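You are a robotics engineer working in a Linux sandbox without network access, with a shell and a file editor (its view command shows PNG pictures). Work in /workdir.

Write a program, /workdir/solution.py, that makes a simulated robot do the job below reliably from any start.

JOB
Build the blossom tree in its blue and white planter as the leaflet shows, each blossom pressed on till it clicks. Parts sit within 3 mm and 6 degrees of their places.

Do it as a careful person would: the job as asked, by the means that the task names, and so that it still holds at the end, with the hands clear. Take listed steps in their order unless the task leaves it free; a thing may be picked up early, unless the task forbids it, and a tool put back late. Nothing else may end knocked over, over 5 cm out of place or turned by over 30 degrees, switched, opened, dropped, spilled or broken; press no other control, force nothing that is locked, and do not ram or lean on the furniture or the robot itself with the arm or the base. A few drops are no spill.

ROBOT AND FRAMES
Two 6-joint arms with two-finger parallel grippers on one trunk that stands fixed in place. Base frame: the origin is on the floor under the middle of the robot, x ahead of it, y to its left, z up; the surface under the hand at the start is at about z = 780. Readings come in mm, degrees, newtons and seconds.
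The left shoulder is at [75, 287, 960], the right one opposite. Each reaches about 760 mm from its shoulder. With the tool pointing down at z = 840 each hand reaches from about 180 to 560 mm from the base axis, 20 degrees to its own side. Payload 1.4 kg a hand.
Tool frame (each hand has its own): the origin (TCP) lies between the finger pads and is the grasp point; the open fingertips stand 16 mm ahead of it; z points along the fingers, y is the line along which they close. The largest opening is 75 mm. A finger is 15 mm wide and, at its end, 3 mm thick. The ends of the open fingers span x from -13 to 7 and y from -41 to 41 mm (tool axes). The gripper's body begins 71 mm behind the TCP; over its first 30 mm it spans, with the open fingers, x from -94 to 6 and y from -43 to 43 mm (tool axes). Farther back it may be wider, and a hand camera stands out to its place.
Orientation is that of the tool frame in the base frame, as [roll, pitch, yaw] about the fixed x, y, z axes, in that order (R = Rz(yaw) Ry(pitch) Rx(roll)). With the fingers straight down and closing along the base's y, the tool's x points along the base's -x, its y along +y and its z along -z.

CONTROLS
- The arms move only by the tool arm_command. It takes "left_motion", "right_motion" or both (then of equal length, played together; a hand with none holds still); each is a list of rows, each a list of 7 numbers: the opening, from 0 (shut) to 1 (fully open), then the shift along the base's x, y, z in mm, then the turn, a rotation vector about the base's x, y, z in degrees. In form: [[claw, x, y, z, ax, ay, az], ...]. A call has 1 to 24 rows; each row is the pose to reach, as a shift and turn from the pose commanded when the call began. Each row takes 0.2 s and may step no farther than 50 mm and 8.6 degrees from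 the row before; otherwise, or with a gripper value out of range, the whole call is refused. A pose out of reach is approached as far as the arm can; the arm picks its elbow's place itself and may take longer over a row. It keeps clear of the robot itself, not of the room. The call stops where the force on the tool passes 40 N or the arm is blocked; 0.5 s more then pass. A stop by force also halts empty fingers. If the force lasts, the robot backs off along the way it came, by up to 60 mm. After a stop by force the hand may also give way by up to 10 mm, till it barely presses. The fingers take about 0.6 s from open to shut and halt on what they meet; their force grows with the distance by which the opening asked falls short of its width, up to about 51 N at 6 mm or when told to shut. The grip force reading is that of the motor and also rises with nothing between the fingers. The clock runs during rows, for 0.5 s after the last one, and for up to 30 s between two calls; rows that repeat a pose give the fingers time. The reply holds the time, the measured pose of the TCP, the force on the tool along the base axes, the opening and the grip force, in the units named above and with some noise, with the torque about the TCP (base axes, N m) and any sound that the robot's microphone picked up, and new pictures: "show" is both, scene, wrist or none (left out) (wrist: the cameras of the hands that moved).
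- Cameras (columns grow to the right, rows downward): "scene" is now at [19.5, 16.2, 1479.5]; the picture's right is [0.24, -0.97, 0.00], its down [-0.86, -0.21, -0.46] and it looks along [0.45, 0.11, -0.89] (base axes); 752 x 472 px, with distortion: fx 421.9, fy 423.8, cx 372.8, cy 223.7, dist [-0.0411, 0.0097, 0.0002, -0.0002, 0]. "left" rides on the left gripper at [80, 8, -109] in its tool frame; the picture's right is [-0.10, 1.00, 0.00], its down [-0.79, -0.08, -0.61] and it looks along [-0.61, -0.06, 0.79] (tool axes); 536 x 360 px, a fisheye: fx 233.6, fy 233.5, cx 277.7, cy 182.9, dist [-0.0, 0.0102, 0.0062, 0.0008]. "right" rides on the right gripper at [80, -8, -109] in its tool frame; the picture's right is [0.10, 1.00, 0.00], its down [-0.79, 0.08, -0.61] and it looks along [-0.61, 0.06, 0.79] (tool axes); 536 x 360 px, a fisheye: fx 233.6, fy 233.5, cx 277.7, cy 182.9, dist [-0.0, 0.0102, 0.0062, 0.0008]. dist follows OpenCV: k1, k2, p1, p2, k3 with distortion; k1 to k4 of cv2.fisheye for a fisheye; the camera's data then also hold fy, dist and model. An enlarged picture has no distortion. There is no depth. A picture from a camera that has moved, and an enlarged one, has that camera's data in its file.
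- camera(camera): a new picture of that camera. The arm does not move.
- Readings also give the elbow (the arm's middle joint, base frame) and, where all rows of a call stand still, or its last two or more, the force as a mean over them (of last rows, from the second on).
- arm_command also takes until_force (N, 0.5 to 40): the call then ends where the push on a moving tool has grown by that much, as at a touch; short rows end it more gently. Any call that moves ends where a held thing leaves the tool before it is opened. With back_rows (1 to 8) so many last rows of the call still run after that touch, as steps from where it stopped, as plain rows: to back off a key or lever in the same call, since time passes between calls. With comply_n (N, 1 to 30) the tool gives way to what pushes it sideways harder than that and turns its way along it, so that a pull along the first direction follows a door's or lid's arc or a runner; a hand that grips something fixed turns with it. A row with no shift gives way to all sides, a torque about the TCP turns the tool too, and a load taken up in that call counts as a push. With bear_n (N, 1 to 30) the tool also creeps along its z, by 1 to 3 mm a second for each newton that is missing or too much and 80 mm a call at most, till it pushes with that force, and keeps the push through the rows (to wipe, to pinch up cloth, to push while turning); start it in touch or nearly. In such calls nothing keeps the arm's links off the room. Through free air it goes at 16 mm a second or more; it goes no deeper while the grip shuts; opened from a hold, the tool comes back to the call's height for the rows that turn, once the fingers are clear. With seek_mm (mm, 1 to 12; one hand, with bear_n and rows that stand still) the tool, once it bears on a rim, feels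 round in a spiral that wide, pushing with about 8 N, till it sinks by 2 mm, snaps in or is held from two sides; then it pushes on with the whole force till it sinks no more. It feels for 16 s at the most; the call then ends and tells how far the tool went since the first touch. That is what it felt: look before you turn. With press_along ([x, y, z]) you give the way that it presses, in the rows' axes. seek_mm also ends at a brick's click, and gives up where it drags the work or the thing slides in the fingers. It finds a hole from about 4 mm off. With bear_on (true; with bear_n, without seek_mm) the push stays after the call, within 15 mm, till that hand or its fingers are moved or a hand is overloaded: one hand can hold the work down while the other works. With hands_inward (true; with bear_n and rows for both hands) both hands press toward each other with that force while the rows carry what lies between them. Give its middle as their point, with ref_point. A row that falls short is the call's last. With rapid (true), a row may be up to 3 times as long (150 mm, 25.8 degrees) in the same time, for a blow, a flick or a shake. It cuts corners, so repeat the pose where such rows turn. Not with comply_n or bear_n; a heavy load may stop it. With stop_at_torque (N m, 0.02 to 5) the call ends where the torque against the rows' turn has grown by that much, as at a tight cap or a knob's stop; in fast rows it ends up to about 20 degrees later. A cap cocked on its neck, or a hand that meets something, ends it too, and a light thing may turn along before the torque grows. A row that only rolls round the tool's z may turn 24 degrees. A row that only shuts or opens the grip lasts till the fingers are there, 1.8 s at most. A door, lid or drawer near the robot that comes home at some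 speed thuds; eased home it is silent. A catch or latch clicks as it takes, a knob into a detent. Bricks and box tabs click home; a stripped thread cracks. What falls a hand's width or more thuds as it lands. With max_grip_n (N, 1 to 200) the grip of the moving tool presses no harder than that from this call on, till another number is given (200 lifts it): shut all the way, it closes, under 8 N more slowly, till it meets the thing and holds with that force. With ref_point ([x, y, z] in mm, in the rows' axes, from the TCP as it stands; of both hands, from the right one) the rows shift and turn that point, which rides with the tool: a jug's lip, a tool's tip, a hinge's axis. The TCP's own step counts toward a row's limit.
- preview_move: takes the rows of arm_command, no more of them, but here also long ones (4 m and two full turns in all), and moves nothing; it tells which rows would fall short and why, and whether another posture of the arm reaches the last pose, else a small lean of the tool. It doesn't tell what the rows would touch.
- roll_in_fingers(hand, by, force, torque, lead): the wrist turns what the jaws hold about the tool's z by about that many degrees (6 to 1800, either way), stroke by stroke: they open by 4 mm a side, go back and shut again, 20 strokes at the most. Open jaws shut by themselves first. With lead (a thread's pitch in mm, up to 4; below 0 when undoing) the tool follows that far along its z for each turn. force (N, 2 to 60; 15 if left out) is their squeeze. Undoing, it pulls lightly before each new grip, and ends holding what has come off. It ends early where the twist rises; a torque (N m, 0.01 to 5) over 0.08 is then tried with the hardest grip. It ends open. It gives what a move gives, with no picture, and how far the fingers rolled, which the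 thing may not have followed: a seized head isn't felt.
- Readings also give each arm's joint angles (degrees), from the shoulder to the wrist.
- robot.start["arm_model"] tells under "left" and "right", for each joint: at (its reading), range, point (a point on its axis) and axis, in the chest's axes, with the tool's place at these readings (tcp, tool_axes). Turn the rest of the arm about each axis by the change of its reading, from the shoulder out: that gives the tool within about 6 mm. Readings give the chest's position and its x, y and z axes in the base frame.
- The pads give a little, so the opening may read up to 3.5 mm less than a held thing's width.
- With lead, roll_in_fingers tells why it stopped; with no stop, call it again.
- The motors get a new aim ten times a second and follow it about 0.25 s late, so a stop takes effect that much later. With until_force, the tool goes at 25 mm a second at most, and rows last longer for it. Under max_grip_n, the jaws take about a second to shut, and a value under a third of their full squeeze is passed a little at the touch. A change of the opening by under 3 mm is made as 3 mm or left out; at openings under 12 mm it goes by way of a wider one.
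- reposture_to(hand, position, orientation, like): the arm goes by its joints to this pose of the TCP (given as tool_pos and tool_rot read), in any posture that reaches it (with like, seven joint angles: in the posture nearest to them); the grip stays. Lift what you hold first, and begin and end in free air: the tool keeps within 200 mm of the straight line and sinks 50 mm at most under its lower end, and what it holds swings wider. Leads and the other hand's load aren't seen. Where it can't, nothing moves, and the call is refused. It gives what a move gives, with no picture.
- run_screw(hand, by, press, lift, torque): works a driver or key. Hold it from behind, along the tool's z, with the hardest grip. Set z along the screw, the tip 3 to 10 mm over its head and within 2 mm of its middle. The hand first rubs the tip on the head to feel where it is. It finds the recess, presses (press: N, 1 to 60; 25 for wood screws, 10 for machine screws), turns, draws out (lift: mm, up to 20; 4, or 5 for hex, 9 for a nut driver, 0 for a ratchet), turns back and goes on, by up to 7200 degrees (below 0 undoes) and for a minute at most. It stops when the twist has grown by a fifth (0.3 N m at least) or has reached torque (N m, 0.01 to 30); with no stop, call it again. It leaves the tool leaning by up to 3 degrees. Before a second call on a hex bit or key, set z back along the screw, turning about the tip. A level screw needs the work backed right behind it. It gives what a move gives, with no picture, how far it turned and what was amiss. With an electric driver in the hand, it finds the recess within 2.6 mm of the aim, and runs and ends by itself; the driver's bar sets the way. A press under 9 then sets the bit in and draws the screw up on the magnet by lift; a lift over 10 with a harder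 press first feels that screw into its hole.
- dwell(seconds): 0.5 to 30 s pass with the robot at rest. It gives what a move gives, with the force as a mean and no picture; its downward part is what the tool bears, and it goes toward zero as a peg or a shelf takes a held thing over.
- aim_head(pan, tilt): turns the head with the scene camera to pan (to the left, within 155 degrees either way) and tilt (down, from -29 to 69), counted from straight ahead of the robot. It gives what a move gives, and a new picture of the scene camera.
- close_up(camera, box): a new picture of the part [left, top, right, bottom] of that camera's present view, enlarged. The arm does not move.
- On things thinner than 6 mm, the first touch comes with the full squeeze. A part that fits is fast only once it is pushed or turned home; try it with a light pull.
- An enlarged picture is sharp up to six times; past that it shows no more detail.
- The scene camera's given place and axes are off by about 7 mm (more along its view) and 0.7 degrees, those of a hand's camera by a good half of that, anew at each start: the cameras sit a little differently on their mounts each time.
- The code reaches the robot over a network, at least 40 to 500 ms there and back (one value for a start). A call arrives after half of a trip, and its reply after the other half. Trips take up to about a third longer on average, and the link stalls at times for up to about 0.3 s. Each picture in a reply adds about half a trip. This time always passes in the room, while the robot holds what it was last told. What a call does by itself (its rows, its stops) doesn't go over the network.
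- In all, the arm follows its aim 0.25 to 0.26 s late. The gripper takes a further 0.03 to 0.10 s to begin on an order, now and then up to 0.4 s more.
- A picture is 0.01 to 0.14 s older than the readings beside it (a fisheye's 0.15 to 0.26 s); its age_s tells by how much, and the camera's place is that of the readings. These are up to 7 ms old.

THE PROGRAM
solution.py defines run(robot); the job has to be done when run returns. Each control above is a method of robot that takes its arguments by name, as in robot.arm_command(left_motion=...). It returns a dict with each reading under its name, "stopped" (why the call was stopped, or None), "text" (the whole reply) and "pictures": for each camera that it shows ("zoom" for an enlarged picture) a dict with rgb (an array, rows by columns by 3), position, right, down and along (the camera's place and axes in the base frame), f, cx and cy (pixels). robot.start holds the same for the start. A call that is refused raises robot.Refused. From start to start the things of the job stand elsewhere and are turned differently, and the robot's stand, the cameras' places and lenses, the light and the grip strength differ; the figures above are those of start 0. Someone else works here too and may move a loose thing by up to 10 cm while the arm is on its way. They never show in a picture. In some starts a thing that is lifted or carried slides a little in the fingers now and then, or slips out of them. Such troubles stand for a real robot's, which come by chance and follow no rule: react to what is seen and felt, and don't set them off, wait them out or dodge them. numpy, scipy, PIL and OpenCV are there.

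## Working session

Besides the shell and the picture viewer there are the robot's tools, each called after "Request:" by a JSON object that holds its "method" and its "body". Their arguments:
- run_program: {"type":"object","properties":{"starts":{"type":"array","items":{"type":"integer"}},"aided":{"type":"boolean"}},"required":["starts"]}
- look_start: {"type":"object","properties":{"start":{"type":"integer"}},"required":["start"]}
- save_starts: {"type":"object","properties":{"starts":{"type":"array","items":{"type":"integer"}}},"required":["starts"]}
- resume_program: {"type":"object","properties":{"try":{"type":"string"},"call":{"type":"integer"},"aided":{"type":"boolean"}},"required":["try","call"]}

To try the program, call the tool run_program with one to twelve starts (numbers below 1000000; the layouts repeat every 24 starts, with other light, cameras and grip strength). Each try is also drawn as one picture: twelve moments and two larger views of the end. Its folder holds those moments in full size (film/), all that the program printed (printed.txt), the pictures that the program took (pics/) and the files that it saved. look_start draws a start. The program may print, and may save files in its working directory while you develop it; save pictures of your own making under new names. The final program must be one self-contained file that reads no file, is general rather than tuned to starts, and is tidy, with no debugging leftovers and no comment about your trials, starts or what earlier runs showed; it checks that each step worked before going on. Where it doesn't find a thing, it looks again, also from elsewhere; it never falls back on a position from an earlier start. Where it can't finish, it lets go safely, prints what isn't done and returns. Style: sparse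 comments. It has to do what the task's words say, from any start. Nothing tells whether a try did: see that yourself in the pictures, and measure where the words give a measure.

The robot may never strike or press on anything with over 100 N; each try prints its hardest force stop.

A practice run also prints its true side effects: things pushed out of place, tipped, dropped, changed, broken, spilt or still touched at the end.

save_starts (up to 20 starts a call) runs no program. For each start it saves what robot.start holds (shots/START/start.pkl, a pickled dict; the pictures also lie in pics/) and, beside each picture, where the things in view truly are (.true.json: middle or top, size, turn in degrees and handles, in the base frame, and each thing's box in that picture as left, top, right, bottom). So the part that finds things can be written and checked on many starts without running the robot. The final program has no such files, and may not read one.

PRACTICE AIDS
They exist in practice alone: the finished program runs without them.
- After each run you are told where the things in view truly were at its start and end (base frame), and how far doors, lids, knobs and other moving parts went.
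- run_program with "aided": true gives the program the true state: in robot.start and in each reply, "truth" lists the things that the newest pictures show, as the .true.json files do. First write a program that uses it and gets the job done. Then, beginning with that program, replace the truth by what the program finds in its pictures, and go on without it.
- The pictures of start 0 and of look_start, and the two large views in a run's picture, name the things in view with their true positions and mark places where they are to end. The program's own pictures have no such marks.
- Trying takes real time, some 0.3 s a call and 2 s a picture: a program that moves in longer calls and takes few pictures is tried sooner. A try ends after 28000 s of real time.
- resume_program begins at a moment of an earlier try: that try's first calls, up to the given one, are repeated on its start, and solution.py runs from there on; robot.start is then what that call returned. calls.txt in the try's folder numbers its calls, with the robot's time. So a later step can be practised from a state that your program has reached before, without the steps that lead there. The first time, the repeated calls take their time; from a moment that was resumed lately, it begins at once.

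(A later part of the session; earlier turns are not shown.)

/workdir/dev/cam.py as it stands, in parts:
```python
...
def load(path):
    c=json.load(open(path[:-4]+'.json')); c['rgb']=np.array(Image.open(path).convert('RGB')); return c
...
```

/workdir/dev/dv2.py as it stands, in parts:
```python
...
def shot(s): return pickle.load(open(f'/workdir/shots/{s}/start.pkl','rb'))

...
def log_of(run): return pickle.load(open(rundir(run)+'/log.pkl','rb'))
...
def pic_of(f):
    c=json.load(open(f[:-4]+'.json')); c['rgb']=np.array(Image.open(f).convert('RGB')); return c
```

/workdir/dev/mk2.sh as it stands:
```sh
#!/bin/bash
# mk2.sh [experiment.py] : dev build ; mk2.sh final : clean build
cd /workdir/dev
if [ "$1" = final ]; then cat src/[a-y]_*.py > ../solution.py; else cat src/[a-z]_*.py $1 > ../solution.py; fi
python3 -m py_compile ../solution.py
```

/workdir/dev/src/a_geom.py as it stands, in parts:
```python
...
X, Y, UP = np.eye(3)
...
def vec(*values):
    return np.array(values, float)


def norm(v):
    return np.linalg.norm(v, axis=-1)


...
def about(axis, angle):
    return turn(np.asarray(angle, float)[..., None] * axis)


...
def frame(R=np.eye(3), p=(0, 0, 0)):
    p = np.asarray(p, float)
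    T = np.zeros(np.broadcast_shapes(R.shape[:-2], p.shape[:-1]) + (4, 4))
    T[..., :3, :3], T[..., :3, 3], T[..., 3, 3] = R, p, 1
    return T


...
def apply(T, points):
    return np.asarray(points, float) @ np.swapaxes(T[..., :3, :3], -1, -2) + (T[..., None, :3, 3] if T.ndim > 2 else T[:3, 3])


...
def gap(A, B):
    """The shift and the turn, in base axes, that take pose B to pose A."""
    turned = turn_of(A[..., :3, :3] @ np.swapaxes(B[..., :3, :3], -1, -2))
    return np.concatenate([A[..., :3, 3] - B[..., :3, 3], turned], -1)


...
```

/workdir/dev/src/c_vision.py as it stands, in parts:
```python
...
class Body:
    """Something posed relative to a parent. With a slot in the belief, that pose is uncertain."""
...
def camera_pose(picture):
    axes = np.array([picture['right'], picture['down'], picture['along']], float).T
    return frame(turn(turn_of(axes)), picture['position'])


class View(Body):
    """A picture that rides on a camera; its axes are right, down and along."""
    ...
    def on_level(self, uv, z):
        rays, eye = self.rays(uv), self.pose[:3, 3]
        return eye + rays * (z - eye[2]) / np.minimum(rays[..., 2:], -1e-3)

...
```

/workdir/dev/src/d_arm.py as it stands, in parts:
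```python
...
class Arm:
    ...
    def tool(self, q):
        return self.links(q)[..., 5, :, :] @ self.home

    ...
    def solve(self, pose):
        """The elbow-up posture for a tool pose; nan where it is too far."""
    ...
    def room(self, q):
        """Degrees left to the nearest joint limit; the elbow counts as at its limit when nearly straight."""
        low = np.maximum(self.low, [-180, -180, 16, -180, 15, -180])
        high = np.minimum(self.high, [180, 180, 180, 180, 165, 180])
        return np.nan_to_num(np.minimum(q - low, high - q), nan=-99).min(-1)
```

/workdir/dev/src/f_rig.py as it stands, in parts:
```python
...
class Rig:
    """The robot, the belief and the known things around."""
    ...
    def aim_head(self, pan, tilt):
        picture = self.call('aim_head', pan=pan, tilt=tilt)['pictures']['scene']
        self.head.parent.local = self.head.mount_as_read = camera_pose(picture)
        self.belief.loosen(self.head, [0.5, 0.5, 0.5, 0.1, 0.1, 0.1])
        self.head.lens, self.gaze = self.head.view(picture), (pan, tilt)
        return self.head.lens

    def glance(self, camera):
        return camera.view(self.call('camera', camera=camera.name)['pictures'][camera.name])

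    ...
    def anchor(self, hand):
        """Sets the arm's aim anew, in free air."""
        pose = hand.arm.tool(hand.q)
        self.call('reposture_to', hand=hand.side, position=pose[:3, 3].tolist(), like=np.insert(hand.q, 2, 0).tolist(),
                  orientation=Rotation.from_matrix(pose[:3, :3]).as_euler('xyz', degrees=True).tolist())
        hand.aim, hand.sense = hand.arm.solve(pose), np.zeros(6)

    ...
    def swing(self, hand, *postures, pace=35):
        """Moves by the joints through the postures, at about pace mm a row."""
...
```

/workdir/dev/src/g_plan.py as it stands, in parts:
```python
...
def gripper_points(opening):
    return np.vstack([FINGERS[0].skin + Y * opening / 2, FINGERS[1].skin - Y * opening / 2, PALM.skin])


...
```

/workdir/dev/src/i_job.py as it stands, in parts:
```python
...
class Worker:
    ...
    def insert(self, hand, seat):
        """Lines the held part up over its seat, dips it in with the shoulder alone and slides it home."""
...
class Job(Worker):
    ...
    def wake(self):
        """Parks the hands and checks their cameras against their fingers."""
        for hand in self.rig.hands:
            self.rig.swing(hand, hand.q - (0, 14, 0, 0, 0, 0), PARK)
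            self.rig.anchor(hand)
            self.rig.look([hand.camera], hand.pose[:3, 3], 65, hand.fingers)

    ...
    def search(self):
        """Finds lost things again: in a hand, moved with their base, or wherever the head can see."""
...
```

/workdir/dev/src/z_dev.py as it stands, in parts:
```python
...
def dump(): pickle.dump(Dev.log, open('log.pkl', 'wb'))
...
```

```bash
cd /workdir/dev; sed -n '/\[242\] PLAN/,/\[322\]/p' ../runs/030_start19/dev.txt | sed -e 's/  */ /g' | cut -c1-170; sed -n '/\[123\] PLAN/,/\[160\]/p' ../runs/030_start5/dev.txt | sed -e 's/  */ /g' | cut -c1-170; cat ov.py | head -30; grep -n "^def " dv2.py
```

```text
[242] PLAN blossom left 0.1 31 [ 0. 5.29 23.05] [-0. -0.38 -0.92] goal
[245] look79 0.2s blossom:0.90(0.1,0.0) blossom:0.95(0.3,0.1) finger:0.96 finger:0.00
[246] HEARD left hand out of reach, approached as far as the arm can: row 5 (row 5: the arm would meet the robot's body; short by 6.0 mm and 1.0 degrees)
[247] look80 0.2s blossom:0.98(0.1,0.1) blossom:0.92(0.1,0.1) finger:0.85 finger:0.00
[248] HEARD left hand out of reach, approached as far as the arm can: row 3 (row 3: the arm would meet the robot's body; short by 3.0 mm and 0.0 degrees)
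[248] grasp err [ -3.66 1.84 -26.57]
[249] grasp err [ 5.95 1.8 -14.68]
[250] grasp err [ 6.19 1.95 -13.53]
[251] grasp err [ 5.84 1.66 -13.48]
[252] grasp err [ 6.34 2.02 -12.84]
[253] grasp err [ 7.03 1.67 -12.73]
[254] grasp err [ 5.75 2.64 -13.24]
[255] grasp err [ 7.11 1.87 -12.72]
[255] TROUBLE the left hand does not get to the blossom
[257] HEARD left hand out of reach, approached as far as the arm can: row 2 (row 2: the arm would meet the robot's body; short by 10.0 mm and 1.0 degrees)
[258] CHECKPOINT 258
[258] PLAN blossom left 0.3 31 [-5.03 1.64 23.05] [ 0.36 -0.12 -0.92] goal
[259] HEARD left hand out of reach, approached as far as the arm can: row 1 (row 1: the arm would meet the robot's body; short by 4.0 mm and 1.0 degrees)
[260] look81 0.1s blossom:0.97(0.1,0.0) blossom:0.89(0.1,0.1) finger:0.63 finger:0.49
[261] HEARD left hand out of reach, approached as far as the arm can: row 1 (row 1: the arm would meet the robot's body; short by 6.0 mm and 7.0 degrees)
[262] HEARD left hand out of reach, approached as far as the arm can: row 1 (row 1: the arm would meet the robot's body; short by 2.0 mm and 3.0 degrees)
[263] HEARD left hand out of reach, approached as far as the arm can: row 2 (row 2: the arm would meet the robot's body; short by 4.0 mm and 1.0 degrees)
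[264] look82 0.1s blossom:0.98(0.0,0.0) finger:0.49 finger:0.53
[265] HEARD left hand out of reach, approached as far as the arm can: row 1 (row 1: the arm would meet the robot's body; short by 6.0 mm and 7.0 degrees)
[266] HEARD left hand out of reach, approached as far as the arm can: row 1 (row 1: the arm would meet the robot's body; short by 3.0 mm and 3.0 degrees)
[267] HEARD left hand out of reach, approached as far as the arm can: row 2 (row 2: the arm would meet the robot's body; short by 4.0 mm and 1.0 degrees)
[267] grasp err [ -7.04 44.68 -22.52]
[268] HEARD left hand out of reach, approached as far as the arm can: row 6 (row 6: the arm would meet the robot's body; short by 4.0 mm and 5.0 degrees)
[269] HEARD left hand out of reach, approached as far as the arm can: row 8 (row 8: the arm would meet the robot's body; short by 4.0 mm and 5.0 degrees)
[270] HEARD left hand out of reach, approached as far as the arm can: row 2 (row 2: the arm would meet the robot's body; short by 5.0 mm and 1.0 degrees)
[270] grasp err [ 0.37 62.14 -31.85]
[271] HEARD left hand out of reach, approached as far as the arm can: row 1 (row 1: the arm would meet the robot's body; short by 8.0 mm and 7.0 degrees)
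[272] HEARD left hand out of reach, approached as far as the arm can: row 1 (row 1: the arm would meet the robot's body; short by 2.0 mm and 3.0 degrees)
[273] HEARD left hand out of reach, approached as far as the arm can: row 6 (row 6: the arm would meet the robot's body; short by 10.0 mm and 1.0 degrees)
[273] grasp err [ -0.2 61.02 -32.89]
[274] HEARD left hand out of reach, approached as far as the arm can: row 1 (row 1: the arm would meet the robot's body; short by 7.0 mm and 6.0 degrees)
[275] HEARD left hand out of reach, approached as far as the arm can: row 2 (row 2: the arm would meet the robot's body; short by 5.0 mm and 6.0 degrees)
[276] HEARD left hand out of reach, approached as far as the arm can: row 6 (row 6: the arm would meet the robot's body; short by 10.0 mm and 2.0 degrees)
[276] grasp err [ -0.3 60.62 -33.1 ]
[277] HEARD left hand out of reach, approached as far as the arm can: row 2 (row 2: the arm would meet the robot's body; short by 4.0 mm and 4.0 degrees)
[278] HEARD left hand out of reach, approached as far as the arm can: row 2 (row 2: the arm would meet the robot's body; short by 3.0 mm and 5.0 degrees)
[279] HEARD left hand out of reach, approached as far as the arm can: row 6 (row 6: the arm would meet the robot's body; short by 10.0 mm and 1.0 degrees)
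[279] grasp err [ 5.34 66.83 -34.28]
[280] HEARD left hand out of reach, approached as far as the arm can: row 1 (row 1: the arm would meet the robot's body; short by 7.0 mm and 6.0 degrees)
[281] HEARD left hand out of reach, approached as far as the arm can: row 2 (row 2: the arm would meet the robot's body; short by 3.0 mm and 5.0 degrees)
[282] HEARD left hand out of reach, approached as far as the arm can: row 10 (row 10: the arm would meet the robot's body; short by 7.0 mm and 0.0 degrees)
[282] grasp err [ 1.27 61.89 -34.68]
[283] HEARD left hand out of reach, approached as far as the arm can: row 1 (row 1: the arm would meet the robot's body; short by 7.0 mm and 5.0 degrees)
[284] HEARD left hand out of reach, approached as far as the arm can: row 2 (row 2: the arm would meet the robot's body; short by 3.0 mm and 6.0 degrees)
[285] HEARD left hand out of reach, approached as far as the arm can: row 7 (row 7: the arm would meet the robot's body; short by 10.0 mm and 1.0 degrees)
[285] grasp err [ 0.46 60.72 -33.84]
[286] HEARD left hand out of reach, approached as far as the arm can: row 1 (row 1: the arm would meet the robot's body; short by 8.0 mm and 7.0 degrees)
[287] HEARD left hand out of reach, approached as far as the arm can: row 1 (row 1: the arm would meet the robot's body; short by 2.0 mm and 3.0 degrees)
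[288] HEARD left hand out of reach, approached as far as the arm can: row 6 (row 6: the arm would meet the robot's body; short by 10.0 mm and 1.0 degrees)
[288] grasp err [ -0.88 59.84 -33.55]
[288] TROUBLE the left hand does not get to the blossom
[289] HEARD left hand out of reach, approached as far as the arm can: row 3 (row 3: the arm would meet the robot's body; short by 8.0 mm and 8.0 degrees)
[289] CHECKPOINT 289
[289] PLAN blossom left 0.4 31 [ 5.03 1.64 23.05] [-0.36 -0.12 -0.92] goal
[290] HEARD left hand out of reach, approached as far as the arm can: row 1 (row 1: the arm would meet the robot's body; short by 7.0 mm and 6.0 degrees)
[291] look83 0.1s blossom:0.93(0.1,0.1) blossom:0.96(0.1,0.1) finger:0.77 finger:0.00
[292] HEARD left hand out of reach, approached as far as the arm can: row 1 (row 1: the arm would meet the robot's body; short by 10.0 mm and 7.0 degrees)
[293] HEARD left hand out of reach, approached as far as the arm can: row 11 (row 11: the arm would meet the robot's body; short by 4.0 mm and 2.0 degrees)
[294] look84 0.1s blossom:0.92(0.1,0.0) blossom:0.92(0.1,0.0) finger:0.67
[295] HEARD left hand out of reach, approached as far as the arm can: row 1 (row 1: the arm would meet the robot's body; short by 8.0 mm and 6.0 degrees)
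[296] HEARD left hand out of reach, approached as far as the arm can: row 4 (row 4: the arm would meet the robot's body; short by 4.0 mm and 2.0 degrees)
[296] grasp err [ -2.97 -55.02 -36.81]
[297] HEARD left hand out of reach, approached as far as the arm can: row 3 (row 3: the arm would meet the robot's body; short by 8.0 mm and 5.0 degrees)
[298] HEARD left hand out of reach, approached as far as the arm can: row 2 (row 2: the arm would meet the robot's body; short by 4.0 mm and 2.0 degrees)
[298] grasp err [ 1.1 -75.28 -45.77]
[299] HEARD left hand out of reach, approached as far as the arm can: row 1 (row 1: the arm would meet the robot's body; short by 9.0 mm and 6.0 degrees)
[300] HEARD left hand out of reach, approached as far as the arm can: row 13 (row 13: the arm would meet the robot's body; short by 4.0 mm and 2.0 degrees)
[300] grasp err [ -3.7 -64.21 -37.72]
[301] HEARD left hand out of reach, approached as far as the arm can: row 2 (row 2: the arm would meet the robot's body; short by 4.0 mm and 2.0 degrees)
[302] HEARD left hand out of reach, approached as far as the arm can: row 4 (row 4: the arm would meet the robot's body; short by 4.0 mm and 2.0 degrees)
[302] grasp err [ 0.41 -74.18 -44.16]
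[303] HEARD left hand out of reach, approached as far as the arm can: row 1 (row 1: the arm would meet the robot's body; short by 10.0 mm and 6.0 degrees)
[304] HEARD left hand out of reach, approached as far as the arm can: row 12 (row 12: the arm would meet the robot's body; short by 4.0 mm and 2.0 degrees)
[304] grasp err [ -4.84 -64.67 -39.48]
[305] HEARD left hand out of reach, approached as far as the arm can: row 1 (row 1: the arm would meet the robot's body; short by 11.0 mm and 6.0 degrees)
[306] HEARD left hand out of reach, approached as far as the arm can: row 5 (row 5: the arm would meet the robot's body; short by 3.0 mm and 2.0 degrees)
[306] grasp err [ -3.1 -62.97 -38.48]
[307] HEARD left hand out of reach, approached as far as the arm can: row 2 (row 2: the arm would meet the robot's body; short by 3.0 mm and 2.0 degrees)
[308] HEARD left hand out of reach, approached as far as the arm can: row 5 (row 5: the arm would meet the robot's body; short by 4.0 mm and 2.0 degrees)
[308] grasp err [ 0.67 -71.76 -42.96]
[309] HEARD left hand out of reach, approached as far as the arm can: row 1 (row 1: the arm would meet the robot's body; short by 7.0 mm and 4.0 degrees)
[310] HEARD left hand out of reach, approached as far as the arm can: row 10 (row 10: the arm would meet the robot's body; short by 4.0 mm and 2.0 degrees)
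[310] grasp err [ -4.83 -69.02 -42.27]
[310] TROUBLE the left hand does not get to the blossom
[311] HEARD left hand out of reach, approached as far as the arm can: row 2 (row 2: the arm would meet the robot's body; short by 9.0 mm and 5.0 degrees)
[312] CHECKPOINT 312
[312] PLAN blossom left 0.5 31 [ 0. 5.29 23.05] [-0. -0.38 -0.92] goal
[315] look85 0.4s blossom:0.93(1.4,0.1) blossom:0.00(0.1,0.0) blossom:0.94(0.2,0.1) blossom:1.00(0.5,0.1) finger:0.79 finger:0.00 blossom:1.00(0.4,0.0)
[318] look86 0.3s blossom:0.95(0.1,0.1) blossom:0.98(0.1,0.1) finger:0.46 finger:0.00 blossom:0.94(0.2,0.0)
[319] grasp err [-0.48 -0.34 -0.93]
[320] width 31.0 31
[321] look87 0.1s blossom:0.00(0.0,0.0) blossom:0.96(1.6,0.6)
[322] lifted 25.7 -4.7 31.0 burden -0.7
[123] PLAN trunk left 0.8 17.4 [18.06 -0. 71.74] [-0.42 0. -0.91] goal
[129] look55 0.7s trunk:0.97(0.7,0.3) envelope:1.00(0.7,0.1) long branch:0.94(0.3,0.3) short branch:0.93(1.1,0.4) finger:0.51 finger:0.54 planter:0.98(1.4,0.3) moss plate
[132] look56 0.6s trunk:0.97(0.2,0.0) envelope:1.00(0.2,0.6) long branch:0.95(0.1,0.2) short branch:0.96(0.2,0.1) finger:0.40 finger:0.51
[133] grasp err [-3.05 -2.1 -7.02]
[134] grasp err [-2.96 -2.22 -6.69]
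[135] grasp err [-2.75 -2.08 -6.75]
[136] grasp err [-2.05 -1.65 -6.8 ]
[137] grasp err [-2.76 -2.18 -6.68]
[138] grasp err [-2.54 -2.13 -6.64]
[139] grasp err [-2.38 -1.76 -6.58]
[140] grasp err [-3.35 -1.19 -6.35]
[140] TROUBLE the left hand does not get to the trunk
[143] CHECKPOINT 143
[143] PLAN trunk left 1.1 20.8 [ 6.48 0. 48.95] [-0.21 0. -0.98] goal
[146] look57 0.4s trunk:0.54(0.1,0.3) envelope:1.00(0.1,0.1) long branch:0.94(0.1,0.1) short branch:0.95(0.1,0.2) finger:0.71 finger:0.77 planter:1.00(0.4,0.1) moss plate
[146] look58 0.4s trunk:0.95(0.5,3.0) envelope:1.00(0.2,0.0) long branch:0.95(0.1,0.1) short branch:0.95(0.1,0.2) finger:0.71 finger:0.83 planter:1.00(0.6,0.1) moss plate
[149] look59 0.3s trunk:0.91(0.3,0.5) envelope:1.00(0.1,0.0) long branch:0.96(0.1,0.1) short branch:0.97(0.1,0.1) finger:0.73 finger:0.75
[150] grasp err [ 6.09 -6.45 -33.17]
[151] grasp err [ 5.74 -6.71 -33.09]
[152] grasp err [ 5.02 -6.74 -32.93]
[153] grasp err [ 5.5 -6.77 -32.93]
[154] grasp err [ 5.25 -7.17 -32.89]
[155] grasp err [ 5.2 -7.88 -33.06]
[156] grasp err [ 4.7 -7.85 -32.94]
[157] grasp err [ 5.45 -8.24 -32.97]
[157] TROUBLE the left hand does not get to the trunk
[160] CHECKPOINT 160
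import sys,glob,numpy as np,cv2
from PIL import Image
r=sys.argv[1].split(':')
run=sorted(glob.glob(f'/workdir/runs/{int(r[0]):03d}_'+('start'+r[1] if r[1:] else '*')))[0]; cols=int(sys.argv[2]); sc=float(sys.argv[3])
fs=[]
for a in sys.argv[4:]:
    if a[0]=='p': fs+=sorted(glob.glob(f'{run}/pics/{int(a[1:]):03d}_*.png'))
    elif a[0]=='f': fs+=[sorted(glob.glob(f'{run}/film/*'))[int(a[1:])]]
    else:
        n,*i=a.split('_'); fs+=sorted(glob.glob(f'{run}/L{int(n):03d}_{i[0] if i else "*"}.jpg'))
ims=[np.array(Image.open(f).convert('RGB')) for f in fs]
if os:=__import__('os').environ.get('SQ'): ims=[i[:,(i.shape[1]-min(536,i.shape[1]))//2:][:,:536] for i in ims]
ims=[cv2.resize(i,None,fx=sc,fy=sc,interpolation=cv2.INTER_AREA) for i in ims]
h=max(i.shape[0] for i in ims);w=max(i.shape[1] for i in ims)
ims=[np.pad(i,((0,h-i.shape[0]),(0,w-i.shape[1]),(0,0))) for i in ims]
while len(ims)%cols: ims.append(ims[0]*0)
Image.fromarray(np.vstack([np.hstack(ims[i:i+cols]) for i in range(0,len(ims),cols)])).save('/workdir/dev/m.png')
7:def shot(s): return pickle.load(open(f'/workdir/shots/{s}/start.pkl','rb'))
9:def rundir(n):
11:def look_of(run,n): return thaw(f'{rundir(run)}/F{n:03d}.pk')
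12:def log_of(run): return pickle.load(open(rundir(run)+'/log.pkl','rb'))
13:def sheet(ims,cols,scale=1):
21:def true_of(s):
26:def wire(im,v,b,col=(255,0,255)):
32:def pic_of(f):
```

```bash
cd /workdir/dev; grep -h HEARD ../runs/030_start{0,5,21}/dev.txt | cut -c1-160 | head -20; python3 - <<'EOF'
from dv2 import *
L=log_of('30:5')
for e in L:
    if e['n'] in (126,127,130,133,134,140,147,150,157,166,173,183,184):
        if 'move' in e: m=e['move']; print(e['n'],e['left_wrist_force'],e['left_torque'],'goal',m[2],'err',m[3]-m[2])
print([e['text'] for e in log_of('30:19') if e['n']==246][0][:1500])
EOF
SQ=1 python3 ov.py 30:5 3 0.9 56 59 f3
```

```text
[276] HEARD heard: snap
[326] HEARD heard: snap
[380] HEARD heard: snap
[434] HEARD heard: snap
[446] HEARD left hand out of reach, approached as far as the arm can: row 3 (row 3: the arm would meet the robot's body; short by 4.0 mm and 1.0 degrees)
[447] HEARD left hand out of reach, approached as far as the arm can: row 1 (row 1: the arm would meet the robot's body; short by 12.0 mm and 3.0 degrees)
[448] HEARD left hand out of reach, approached as far as the arm can: row 1 (row 1: the arm would meet the robot's body; short by 12.0 mm and 3.0 degrees)
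[449] HEARD left hand out of reach, approached as far as the arm can: row 1 (row 1: the arm would meet the robot's body; short by 12.0 mm and 3.0 degrees)
[450] HEARD left hand out of reach, approached as far as the arm can: row 1 (row 1: the arm would meet the robot's body; short by 12.0 mm and 4.0 degrees)
[451] HEARD left hand out of reach, approached as far as the arm can: row 1 (row 1: the arm would meet the robot's body; short by 13.0 mm and 4.0 degrees)
[452] HEARD left hand out of reach, approached as far as the arm can: row 1 (row 1: the arm would meet the robot's body; short by 13.0 mm and 4.0 degrees)
[453] HEARD left hand out of reach, approached as far as the arm can: row 1 (row 1: the arm would meet the robot's body; short by 12.0 mm and 4.0 degrees)
[503] HEARD heard: snap
[308] HEARD heard: snap
[356] HEARD heard: snap
[410] HEARD heard: snap
[460] HEARD heard: snap
[491] HEARD heard: snap
[525] HEARD heard: snap
127 [-0.3, -0.4, -0.6] [-0.02, 0.03, 0.01] goal [  6.36  18.83  87.92  72.95 113.86  89.15] err [ 0.14  0.02 -0.13  0.18  0.14  0.04]
130 [-1.0, -0.1, -0.9] [0.01, -0.01, 0.01] goal [  3.68  21.57  93.79  63.39 114.56  85.81] err [ 0.14 -0.18  0.1   0.   -0.07  0.09]
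133 [0.3, -0.6, 5.3] [0.01, -0.06, -0.01] goal [  2.02  22.9   97.01  58.28 114.54  84.27] err [ 0.22 -0.81 -0.61  0.62  0.29  0.03]
134 [-0.3, -0.9, 6.1] [-0.01, -0.06, -0.01] goal [  2.03  22.82  97.09  58.27 114.52  84.28] err [ 0.16 -0.57 -0.88  0.71  0.18 -0.38]
140 [-1.2, -1.2, 7.1] [-0.03, -0.06, -0.02] goal [  2.03  22.75  97.15  58.27 114.48  84.29] err [ 0.14 -0.79 -0.51  0.59  0.34 -0.08]
147 [-1.5, -0.6, 6.1] [-0.02, -0.03, 0.02] goal [ -4.88  24.25  93.99  60.62 101.59  80.97] err [ 0.03 -0.94 -0.61  0.66 -1.66 -0.06]
150 [-2.4, -0.5, 16.2] [-0.01, -0.16, -0.05] goal [ -5.86  26.    97.09  55.55 101.58  79.86] err [ 0.47 -3.5  -2.1   2.94 -3.78 -0.26]
157 [-2.0, -1.5, 16.8] [-0.09, -0.19, -0.02] goal [ -5.84  25.92  97.14  55.56 101.46  79.88] err [ 0.26 -3.66 -1.75  2.06 -4.07 -0.38]
166 [-3.1, -4.6, 14.4] [0.26, -0.05, -0.07] goal [  3.48  25.25 100.68  53.07 121.59  88.04] err [ 1.27 -3.01 -1.99  1.6   0.92 -0.83]
173 [-2.6, -5.3, 16.4] [0.28, 0.05, 0.01] goal [  3.5   25.16 100.71  53.11 121.55  88.07] err [ 0.63 -3.02 -1.8   0.77  0.93 -0.27]
183 [-1.2, -1.0, 0.0] [0.0, -0.03, -0.01] goal [ -0.36  25.04  86.22  73.25 107.83 101.02] err [-0.01  0.14  0.08 -0.03  0.05  0.08]
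t: 446.6
left_tool_pos: [210.0, -106.4, 836.7]
left_tool_rot: [-177.3, 21.3, 108.4]
left_wrist_force: [0.2, 0.3, 1.1]
left_torque: [0.02, 0.02, -0.04]
left_gripper_width: 47.3
left_grasp_force: 0.1
left_joint angles: [68.6, 31.8, 0.0, 97.2, 29.8, 86.2, -2.9]
left_elbow: [117.9, 151.9, 1183.9]
left hand out of reach, approached as far as the arm can: row 5 (row 5: the arm would meet the robot's body; short by 6.0 mm and 1.0 degrees)
right_tool_pos: [358.3, -408.0, 1122.9]
right_tool_rot: [179.9, 50.4, 159.8]
right_wrist_force: [-0.3, 0.3, -0.5]
right_torque: [0.0, 0.02, -0.02]
right_gripper_width: 75.0
right_grasp_force: 0.0
right_joint angles: [-19.9, -20.0, 0.0, 99.9, 49.8, 90.1, 0.2]
right_elbow: [-6.0, -276.0, 1208.0]
left joints allow a turn about the tool's z of: [0.0, -120.0]
chest position: [-0.1, -0.2, 960.1]
chest axes: [[1.0, 0.0, 0.0], [0.0, 1.0, 0.0], [0.0, 0.0, 1.0]]
head pan, tilt: [9.9, 60.0]
```

View /workdir/dev/m.png

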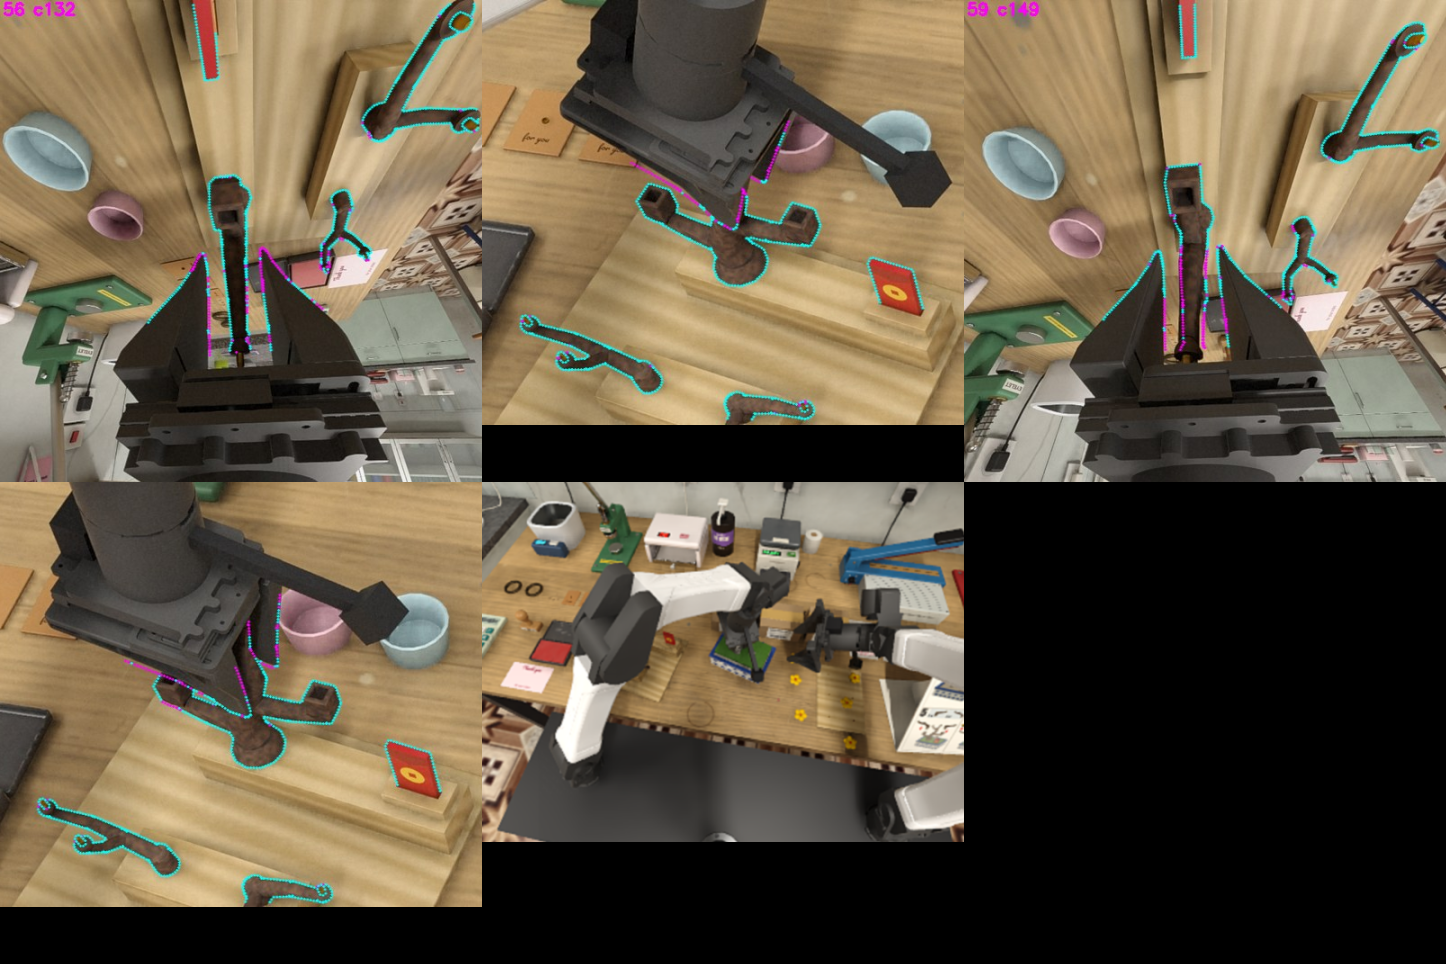

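```bash
cd /workdir/dev; cat > x8.py <<'EOF'

def main(robot):
    job = Job(robot); job.wake(); rig = job.rig; hand = rig.hands[0]
    rng = np.random.default_rng(1); out = []
    for q in ([50, 0, 75, 85, 60, 60], [20, 0, 75, 85, 130, -60]):
        pass
    q0 = vec(25, 10, 70, 70, 90, 0)
    rig.swing(hand, q0); rig.anchor(hand); a0 = hand.aim
    for i in range(700):
        while True:
            p = vec(rng.uniform(130, 330), rng.uniform(-330, 330), rng.uniform(785, 1000))
            R = about(UP, rng.uniform(-180, 180)) @ about(Y, 180 + rng.uniform(0, 60)) @ about(UP, rng.uniform(0, 360))
            q = hand.arm.solve(frame(R, p))
            if hand.arm.room(q) > 3: break
        path = np.linspace(a0, q, 25)[1:]
        rows = np.c_[np.full(24, 47 / 75), gap(hand.arm.tool(path), hand.arm.tool(a0))]
        try:
            r = robot.preview_move(left_motion=rows.round(3).tolist())
        except robot.Refused as e:
            r = dict(text='REFUSED ' + str(e))
        out.append((path, {k: v for k, v in r.items() if k != 'pictures'}))
    pickle.dump((robot.start['arm_model'], out), open('prev.pkl', 'wb'))
    rig.swing(hand, vec(30, 0, 80, 80, 90, 100)); rig.glance(hand.camera)
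    rig.swing(hand, vec(30, 0, 70, 115, 90, 0)); rig.glance(hand.camera)
    rig.swing(hand, vec(20, -5, 70, 75, 50, 100)); rig.glance(hand.camera)
    rig.aim_head(0, 69)
EOF
./mk2.sh x8.py
```

```text
(no output)
```

Request:
{"method": "run_program", "body": {"starts": [3], "aided": true}}

```text
start 3: the program ran to its end; ended at 163 s after 719 calls; force stops 0; side effects: none; picture: runs/031_start3/film.png
truly, at the start (base frame, mm): planter middle [560.0, -8.0, 806.0], turned -96.0 degrees; moss plate middle [424.0, -25.0, 801.0], turned -85.0 degrees; tree trunk middle [601.0, 343.0, 878.0], turned -91.0 degrees; lucky envelope middle [598.0, 232.0, 846.0], turned -91.0 degrees; long branch middle [494.0, 401.0, 837.0], turned -91.0 degrees; short branch middle [485.0, 276.0, 831.0], turned -91.0 degrees; blossom middle [540.0, -311.0, 798.0], turned -145.0 degrees; blossom middle [394.0, -313.0, 798.0], turned 103.0 degrees; blossom middle [425.0, -248.0, 798.0], turned 144.0 degrees; blossom middle [498.0, -240.0, 798.0], turned -129.0 degrees; blossom middle [551.0, -213.0, 798.0], turned -129.0 degrees; blossom middle [436.0, -151.0, 790.0], turned 170.0 degrees; blossom tree leaflet middle [499.0, -591.0, 913.0], turned -94.0 degrees; blossom board middle [478.0, -276.0, 786.0], turned -81.0 degrees
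truly, at the end (base frame, mm): planter middle [560.0, -8.0, 806.0], turned -96.0 degrees; moss plate middle [424.0, -25.0, 801.0], turned -85.0 degrees; tree trunk middle [601.0, 343.0, 878.0], turned -91.0 degrees; lucky envelope middle [598.0, 232.0, 846.0], turned -91.0 degrees; long branch middle [494.0, 401.0, 837.0], turned -91.0 degrees; short branch middle [485.0, 276.0, 831.0], turned -91.0 degrees; blossom middle [540.0, -311.0, 798.0], turned -145.0 degrees; blossom middle [394.0, -313.0, 798.0], turned 103.0 degrees; blossom middle [425.0, -248.0, 798.0], turned 144.0 degrees; blossom middle [498.0, -240.0, 798.0], turned -129.0 degrees; blossom middle [551.0, -213.0, 798.0], turned -129.0 degrees; blossom middle [436.0, -151.0, 790.0], turned 170.0 degrees; blossom tree leaflet middle [499.0, -591.0, 913.0], turned -94.0 degrees; blossom board middle [478.0, -276.0, 786.0], turned -81.0 degrees; branch rack middle [545.0, 333.0, 804.0], turned -91.0 degrees
```

```bash
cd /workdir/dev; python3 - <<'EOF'
import pickle,re,collections
m,out=pickle.load(open('/workdir/runs/031_start3/prev.pkl','rb'))
c=collections.Counter(re.sub(r'[-\d.]+','#',o[1]['text'])[:260] for o in out)
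for k,v in c.most_common(8): print(v,k)
print([o[1] for o in out if 'body' in o[1]['text']][0])
EOF
ls ../runs/031_start3/pics; python3 ov.py 31 2 1.2 p$(ls ../runs/031_start3/pics/*.png | tail -4 | xargs -n1 basename | cut -c1-3 | sed 's/^0*//' | tr '\n' ' ' | sed 's/ \([0-9]\)/ p\1/g')
```

```text
509 every row is in reach
39 left hand would fall short: row # (row #: the arm would meet the robot's body; short by # mm and # degrees; no clear posture reaches the last pose from here; it does with the tool turned by [#, #, #] degrees about the base axes)
33 left hand would fall short: row #, #, # (row #: the arm would meet the robot's body; short by # mm and # degrees; no clear posture reaches the last pose from here)
23 left hand would fall short: row #, # (row #: the arm would meet the robot's body; short by # mm and # degrees; no clear posture reaches the last pose from here)
23 left hand would fall short: row #, #, #, # (row #: the arm would meet the robot's body; short by # mm and # degrees; no clear posture reaches the last pose from here)
14 left hand would fall short: row #, # (row #: the arm would meet the robot's body; short by # mm and # degrees; no clear posture reaches the last pose from here; it does with the tool turned by [#, #, #] degrees about the base axes)
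13 left hand would fall short: row #, #, #, #, # (row #: the arm would meet the robot's body; short by # mm and # degrees; no clear posture reaches the last pose from here)
11 left hand would fall short: row #, #, # (row #: the arm would meet the robot's body; short by # mm and # degrees; no clear posture reaches the last pose from here; it does with the tool turned by [#, #, #] degrees about the base axes)
{'stopped': None, 'text': "left hand would fall short: row 24 (row 24: the arm would meet the robot's body; short by 15.0 mm and 1.0 degrees; no clear posture reaches the last pose from here; it does with the tool turned by [-11.0, 9.0, -5.0] degrees about the base axes)", 'left hand would fall short': "row 24 (row 24: the arm would meet the robot's body; short by 15.0 mm and 1.0 degrees; no clear posture reaches the last pose from here; it does with the tool turned by [-11.0, 9.0, -5.0] degrees about the base axes)", 'truth': [{'name': 'planter', 'centre': [560.0, -8.0, 806.0], 'size': [154.0, 104.0, 52.0], 'yaw': -96.0, 'tilt': 0, 'foot_top_z': [780.0, 832.0]}, {'name': 'moss plate', 'centre': [424.0, -25.0, 801.0], 'size': [132.0, 82.0, 41.0], 'yaw': -85.0, 'tilt': 0, 'foot_top_z': [780.0, 821.0]}, {'name': 'tree trunk', 'centre': [601.0, 343.0, 878.0], 'size': [126.0, 36.0, 176.0], 'yaw': -91.0, 'tilt': 0, 'foot_top_z': [790.0, 965.0]}, {'name': 'lucky envelope', 'centre': [598.0, 232.0, 846.0], 'size': [28.0, 5.0, 56.0], 'yaw': -91.0, 'tilt': 0, 'foot_top_z': [818.0, 874.0]}, {'name': 'long branch', 'centre': [494.0, 401.0, 837.0], 'size': [85.0, 34.0, 70.0], 'yaw': -91.0, 'tilt': 3, 'foot_top_z': [800.0, 874.0]}, {'name': 'short branch', 'centre': [485.0, 276.0, 831.0], 'size': [61.0, 46.0, 56.0], 'yaw': -91.0, 'tilt': 2, 'foot_top_z': [802.0, 860.0]}, {'name':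 'blossom', 'centre': [540.0, -311.0, 798.0], 'size': [32.0, 30.0, 20.0], 'yaw': -145.0, 'tilt': 0, 'foot_top_z': [788.0, 808.0]}, {'name': 'blossom', 'centre': [394.0, -313.0, 798.0], 'size': [32.0, 30.0, 20.0], 'yaw': 103.0, 'tilt': 0, 'foot_top_z': [788.0, 808.0]}, {'name': 'blossom', 'centre': [425.0, -248.0, 798.0], 'size': [32.0, 30.0, 20.0], 'yaw': 144.0, 'tilt': 0, 'foot_top_z': [788.0, 808.0]}, {'name': 'blossom', 'centre': [498.0, -240.0, 798.0], 'size': [32.0, 30.0, 20.0], 'yaw': -129.0, 'tilt': 0, 'foot_top_z': [788.0, 808.0]}, {'name': 'blossom', 'centre': [551.0, -213.0, 798.0], 'size': [32.0, 30.0, 20.0], 'yaw': -129.0, 'tilt': 0, 'foot_top_z': [788.0, 808.0]}, {'name': 'blossom', 'centre': [436.0, -151.0, 790.0], 'size': [32.0, 30.0, 20.0], 'yaw': 170.0, 'tilt': 0, 'foot_top_z': [780.0, 800.0]}, {'name': 'blossom tree leaflet', 'centre': [499.0, -591.0, 913.0], 'size': [420.0, 193.0, 265.0], 'yaw': -94.0, 'tilt': 0, 'foot_top_z': [780.0, 1045.0]}, {'name': 'blossom board', 'centre': [478.0, -276.0, 786.0], 'size': [120.0, 180.0, 13.0], 'yaw': -81.0, 'tilt': 0, 'foot_top_z': [780.0, 793.0]}, {'name': 'branch rack', 'centre': [545.0, 333.0, 804.0], 'size': [260.0, 200.0, 48.0], 'yaw': -91.0, 'tilt': 0, 'foot_top_z': [780.0, 828.0]}, {'name': 'parcel', 'centre': [695.0, 60.0, 805.0], 'size': [120.0, 90.0, 50.0], 'yaw': -90.0, 'tilt': 0, 'foot_top_z': [780.0, 830.0]}]}
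000_left.json
000_left.png
000_right.json
000_right.png
000_scene.json
000_scene.png
005_zoom.json
005_zoom.png
009_zoom.json
009_zoom.png
739_left.json
739_left.png
742_left.json
742_left.png
746_left.json
746_left.png
747_scene.json
747_scene.png
```

View /workdir/dev/m.png

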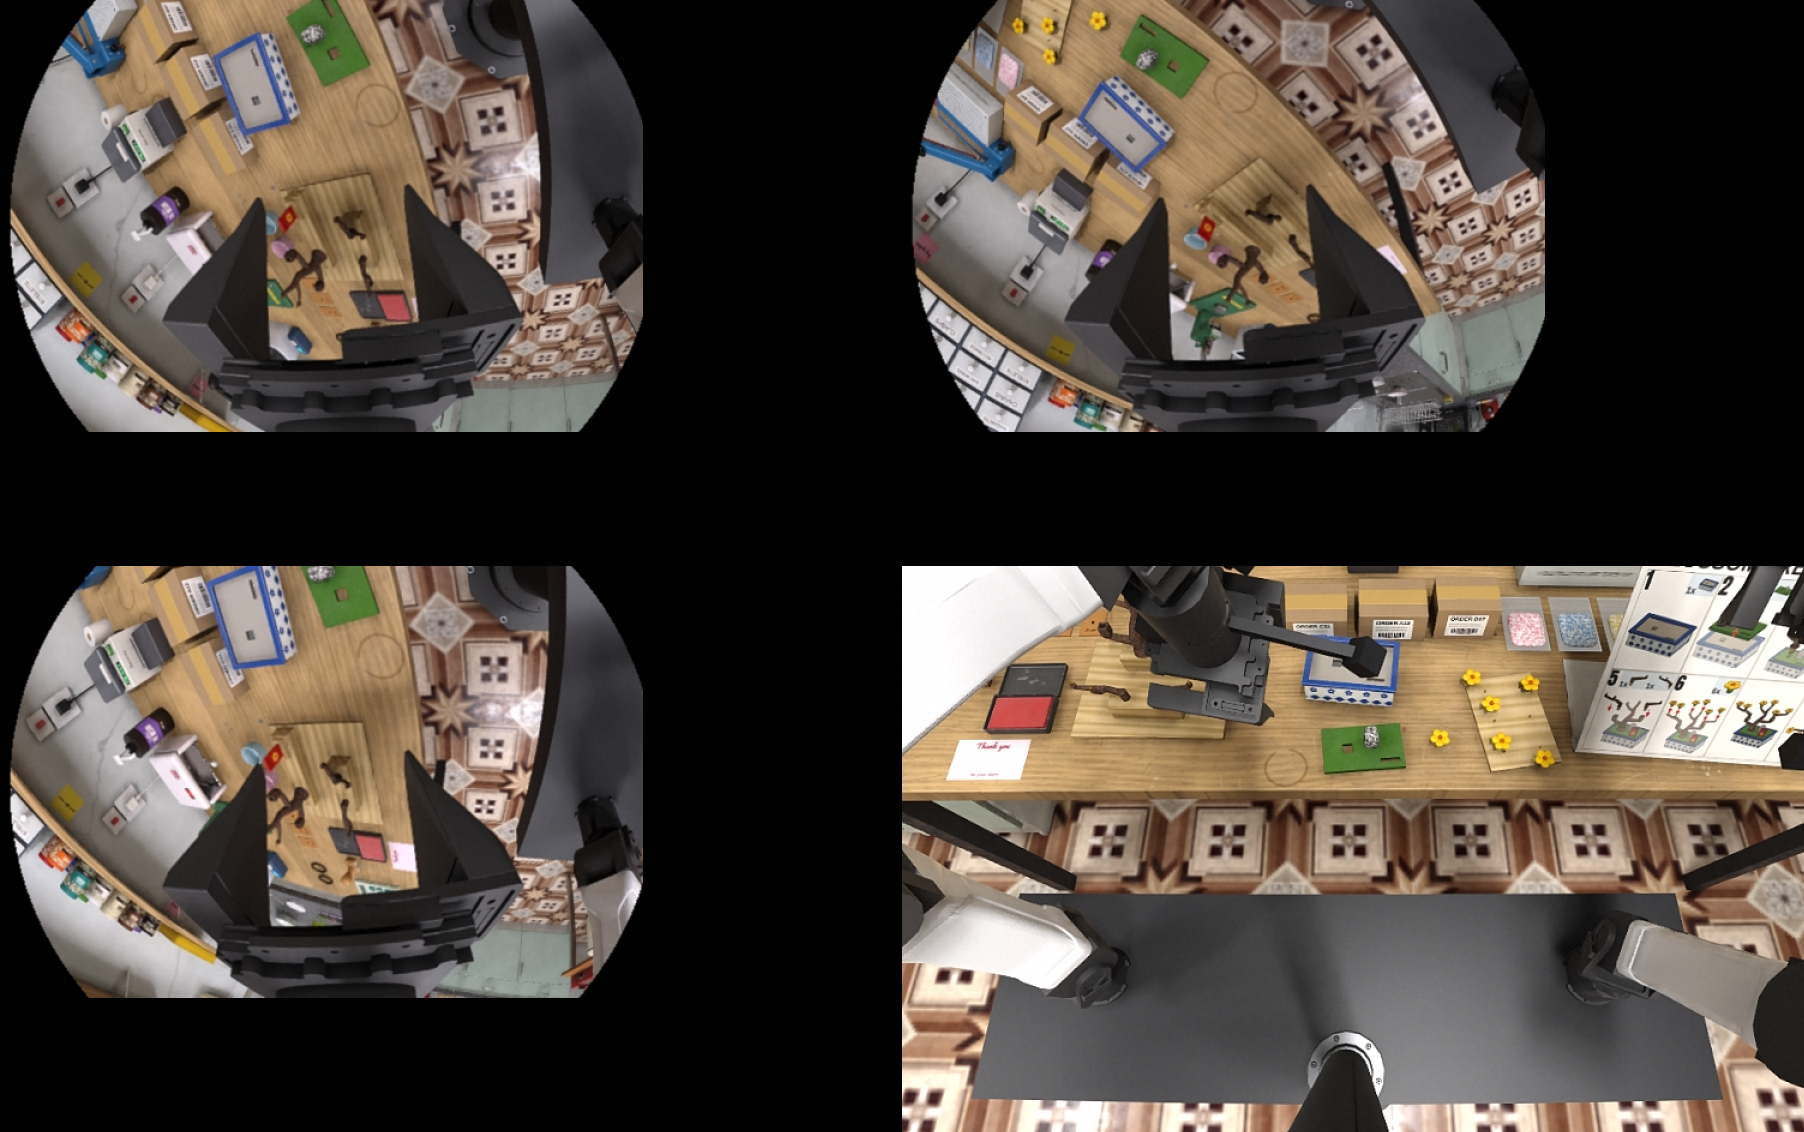

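```bash
cd /workdir/dev; cat > /tmp/b1.py <<'EOF'
import sys; sys.path.insert(0,'/workdir/dev')
from dv2 import *
import re,json
m,out=pickle.load(open('/workdir/runs/031_start3/prev.pkl','rb'))
st=shot(3); rig=Rig(type('R',(),dict(start=st))()); h=rig.hands[0]
v=pic_of('/workdir/runs/031_start3/pics/747_scene.png') if 0 else None
J=json.load(open('/workdir/runs/031_start3/pics/747_scene.json')); J['rgb']=np.zeros((472,752,3)); cam=Body(camera_pose(J)); V=View(J,cam,cam.local)
for z in (885,893,900): print(z,[V.on_level((np.array(p)-(902,566))/1.2,z).round(0) for p in ((1340,894),(1678,894),(975,1098),(1347,1068))])
Q=[];Yy=[]
for path,r in out:
    t=r['text']
    if 'every row' in t: Q+=list(path[12::2]); Yy+=[0]*len(path[12::2]); continue
    k=int(re.search(r'row (\d+)',t).group(1))
    if 'body' not in t.split(';')[0]: print(t[:150]); continue
    Q+=[path[k-1],path[k-2]]; Yy+=[1,0]
Q=np.array(Q);Yy=np.array(Yy); print(len(Q),Yy.sum())
P=apply(h.arm.tool(Q),gripper_points(47))
def d(x,z0,z1):
    e=np.stack([P[...,0]-x,np.maximum(P[...,2]-z1,z0-P[...,2])],-1)
    D=norm(np.maximum(e,0))+np.minimum(e.max(-1),0)
    return D.min(1),D.argmin(1)
res=[]
for x in range(130,171,5):
  for z1 in range(880,911,5):
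    for z0 in (700,840,860,870):
      D,_=d(x,z0,z1)
      for mg in range(-10,30,2): res.append((((D<mg)!=Yy).sum(),x,z0,z1,mg))
print(sorted(res)[:8])
_,x,z0,z1,mg=sorted(res)[0]; D,I=d(x,z0,z1)
print(np.percentile(D[Yy==1],[0,5,50,90,95,100]),np.percentile(D[Yy==0],[0,.5,1,2,5]))
G=gripper_points(47)
for i in np.argsort(-D*(Yy==1))[:8]: print(D[i].round(),G[I[i]].round(),P[i,I[i]].round())
EOF
python3 /tmp/b1.py
```

```text
885 [array([159.,  12., 885.]), array([ 158., -425.,  885.]), array([-76., 421., 885.]), array([-41.,   3., 885.])]
893 [array([157.,  12., 893.]), array([ 156., -419.,  893.]), array([-75., 415., 893.]), array([-40.,   3., 893.])]
900 [array([156.,  12., 900.]), array([ 154., -414.,  900.]), array([-74., 410., 900.]), array([-40.,   3., 900.])]
left hand would fall short: row 24 (row 24: the arm would meet the other arm; short by 11.0 mm and 1.0 degrees; no clear posture reaches the last pose
left hand would fall short: row 24 (row 24: the arm would meet the other arm; short by 21.0 mm and 2.0 degrees; no clear posture reaches the last pose
left hand would fall short: row 24 (row 24: joint 4 at its end (1 is at the shoulder); short by 18.0 mm and 321.0 degrees; another posture of the arm 
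left hand would fall short: row 24 (row 24: the arm would meet the other arm; short by 17.0 mm and 3.0 degrees; no clear posture reaches the last pose
left hand would fall short: row 22, 23, 24 (row 22: the arm would meet the other arm; short by 19.0 mm and 5.0 degrees; no clear posture reaches the l
3426 186
[(np.int64(108), 170, 700, 880, -6), (np.int64(112), 170, 700, 880, -4), (np.int64(116), 170, 700, 880, -8), (np.int64(117), 170, 700, 885, -6), (np.int64(119), 165, 700, 880, -2), (np.int64(120), 165, 700, 880, 0), (np.int64(120), 170, 840, 880, -6), (np.int64(121), 165, 700, 880, -4)]
[-46.89 -35.95 -10.34  30.4   49.57  86.39] [-30.99 -18.43 -11.19  -3.05   7.38]
86.0 [  7. -24.  13.] [203. 191. 960.]
68.0 [ -0. -24.  16.] [132. 273. 948.]
67.0 [ -0. -24.  16.] [138. 225. 947.]
62.0 [-0. 27. 14.] [174. 287. 942.]
60.0 [ 7. 24. 13.] [199. 252. 933.]
59.0 [ -0. -24.  16.] [171. 258. 939.]
51.0 [  98.  -21. -101.] [143. 265. 931.]
50.0 [ 7. 24. 13.] [205. 313. 916.]
```

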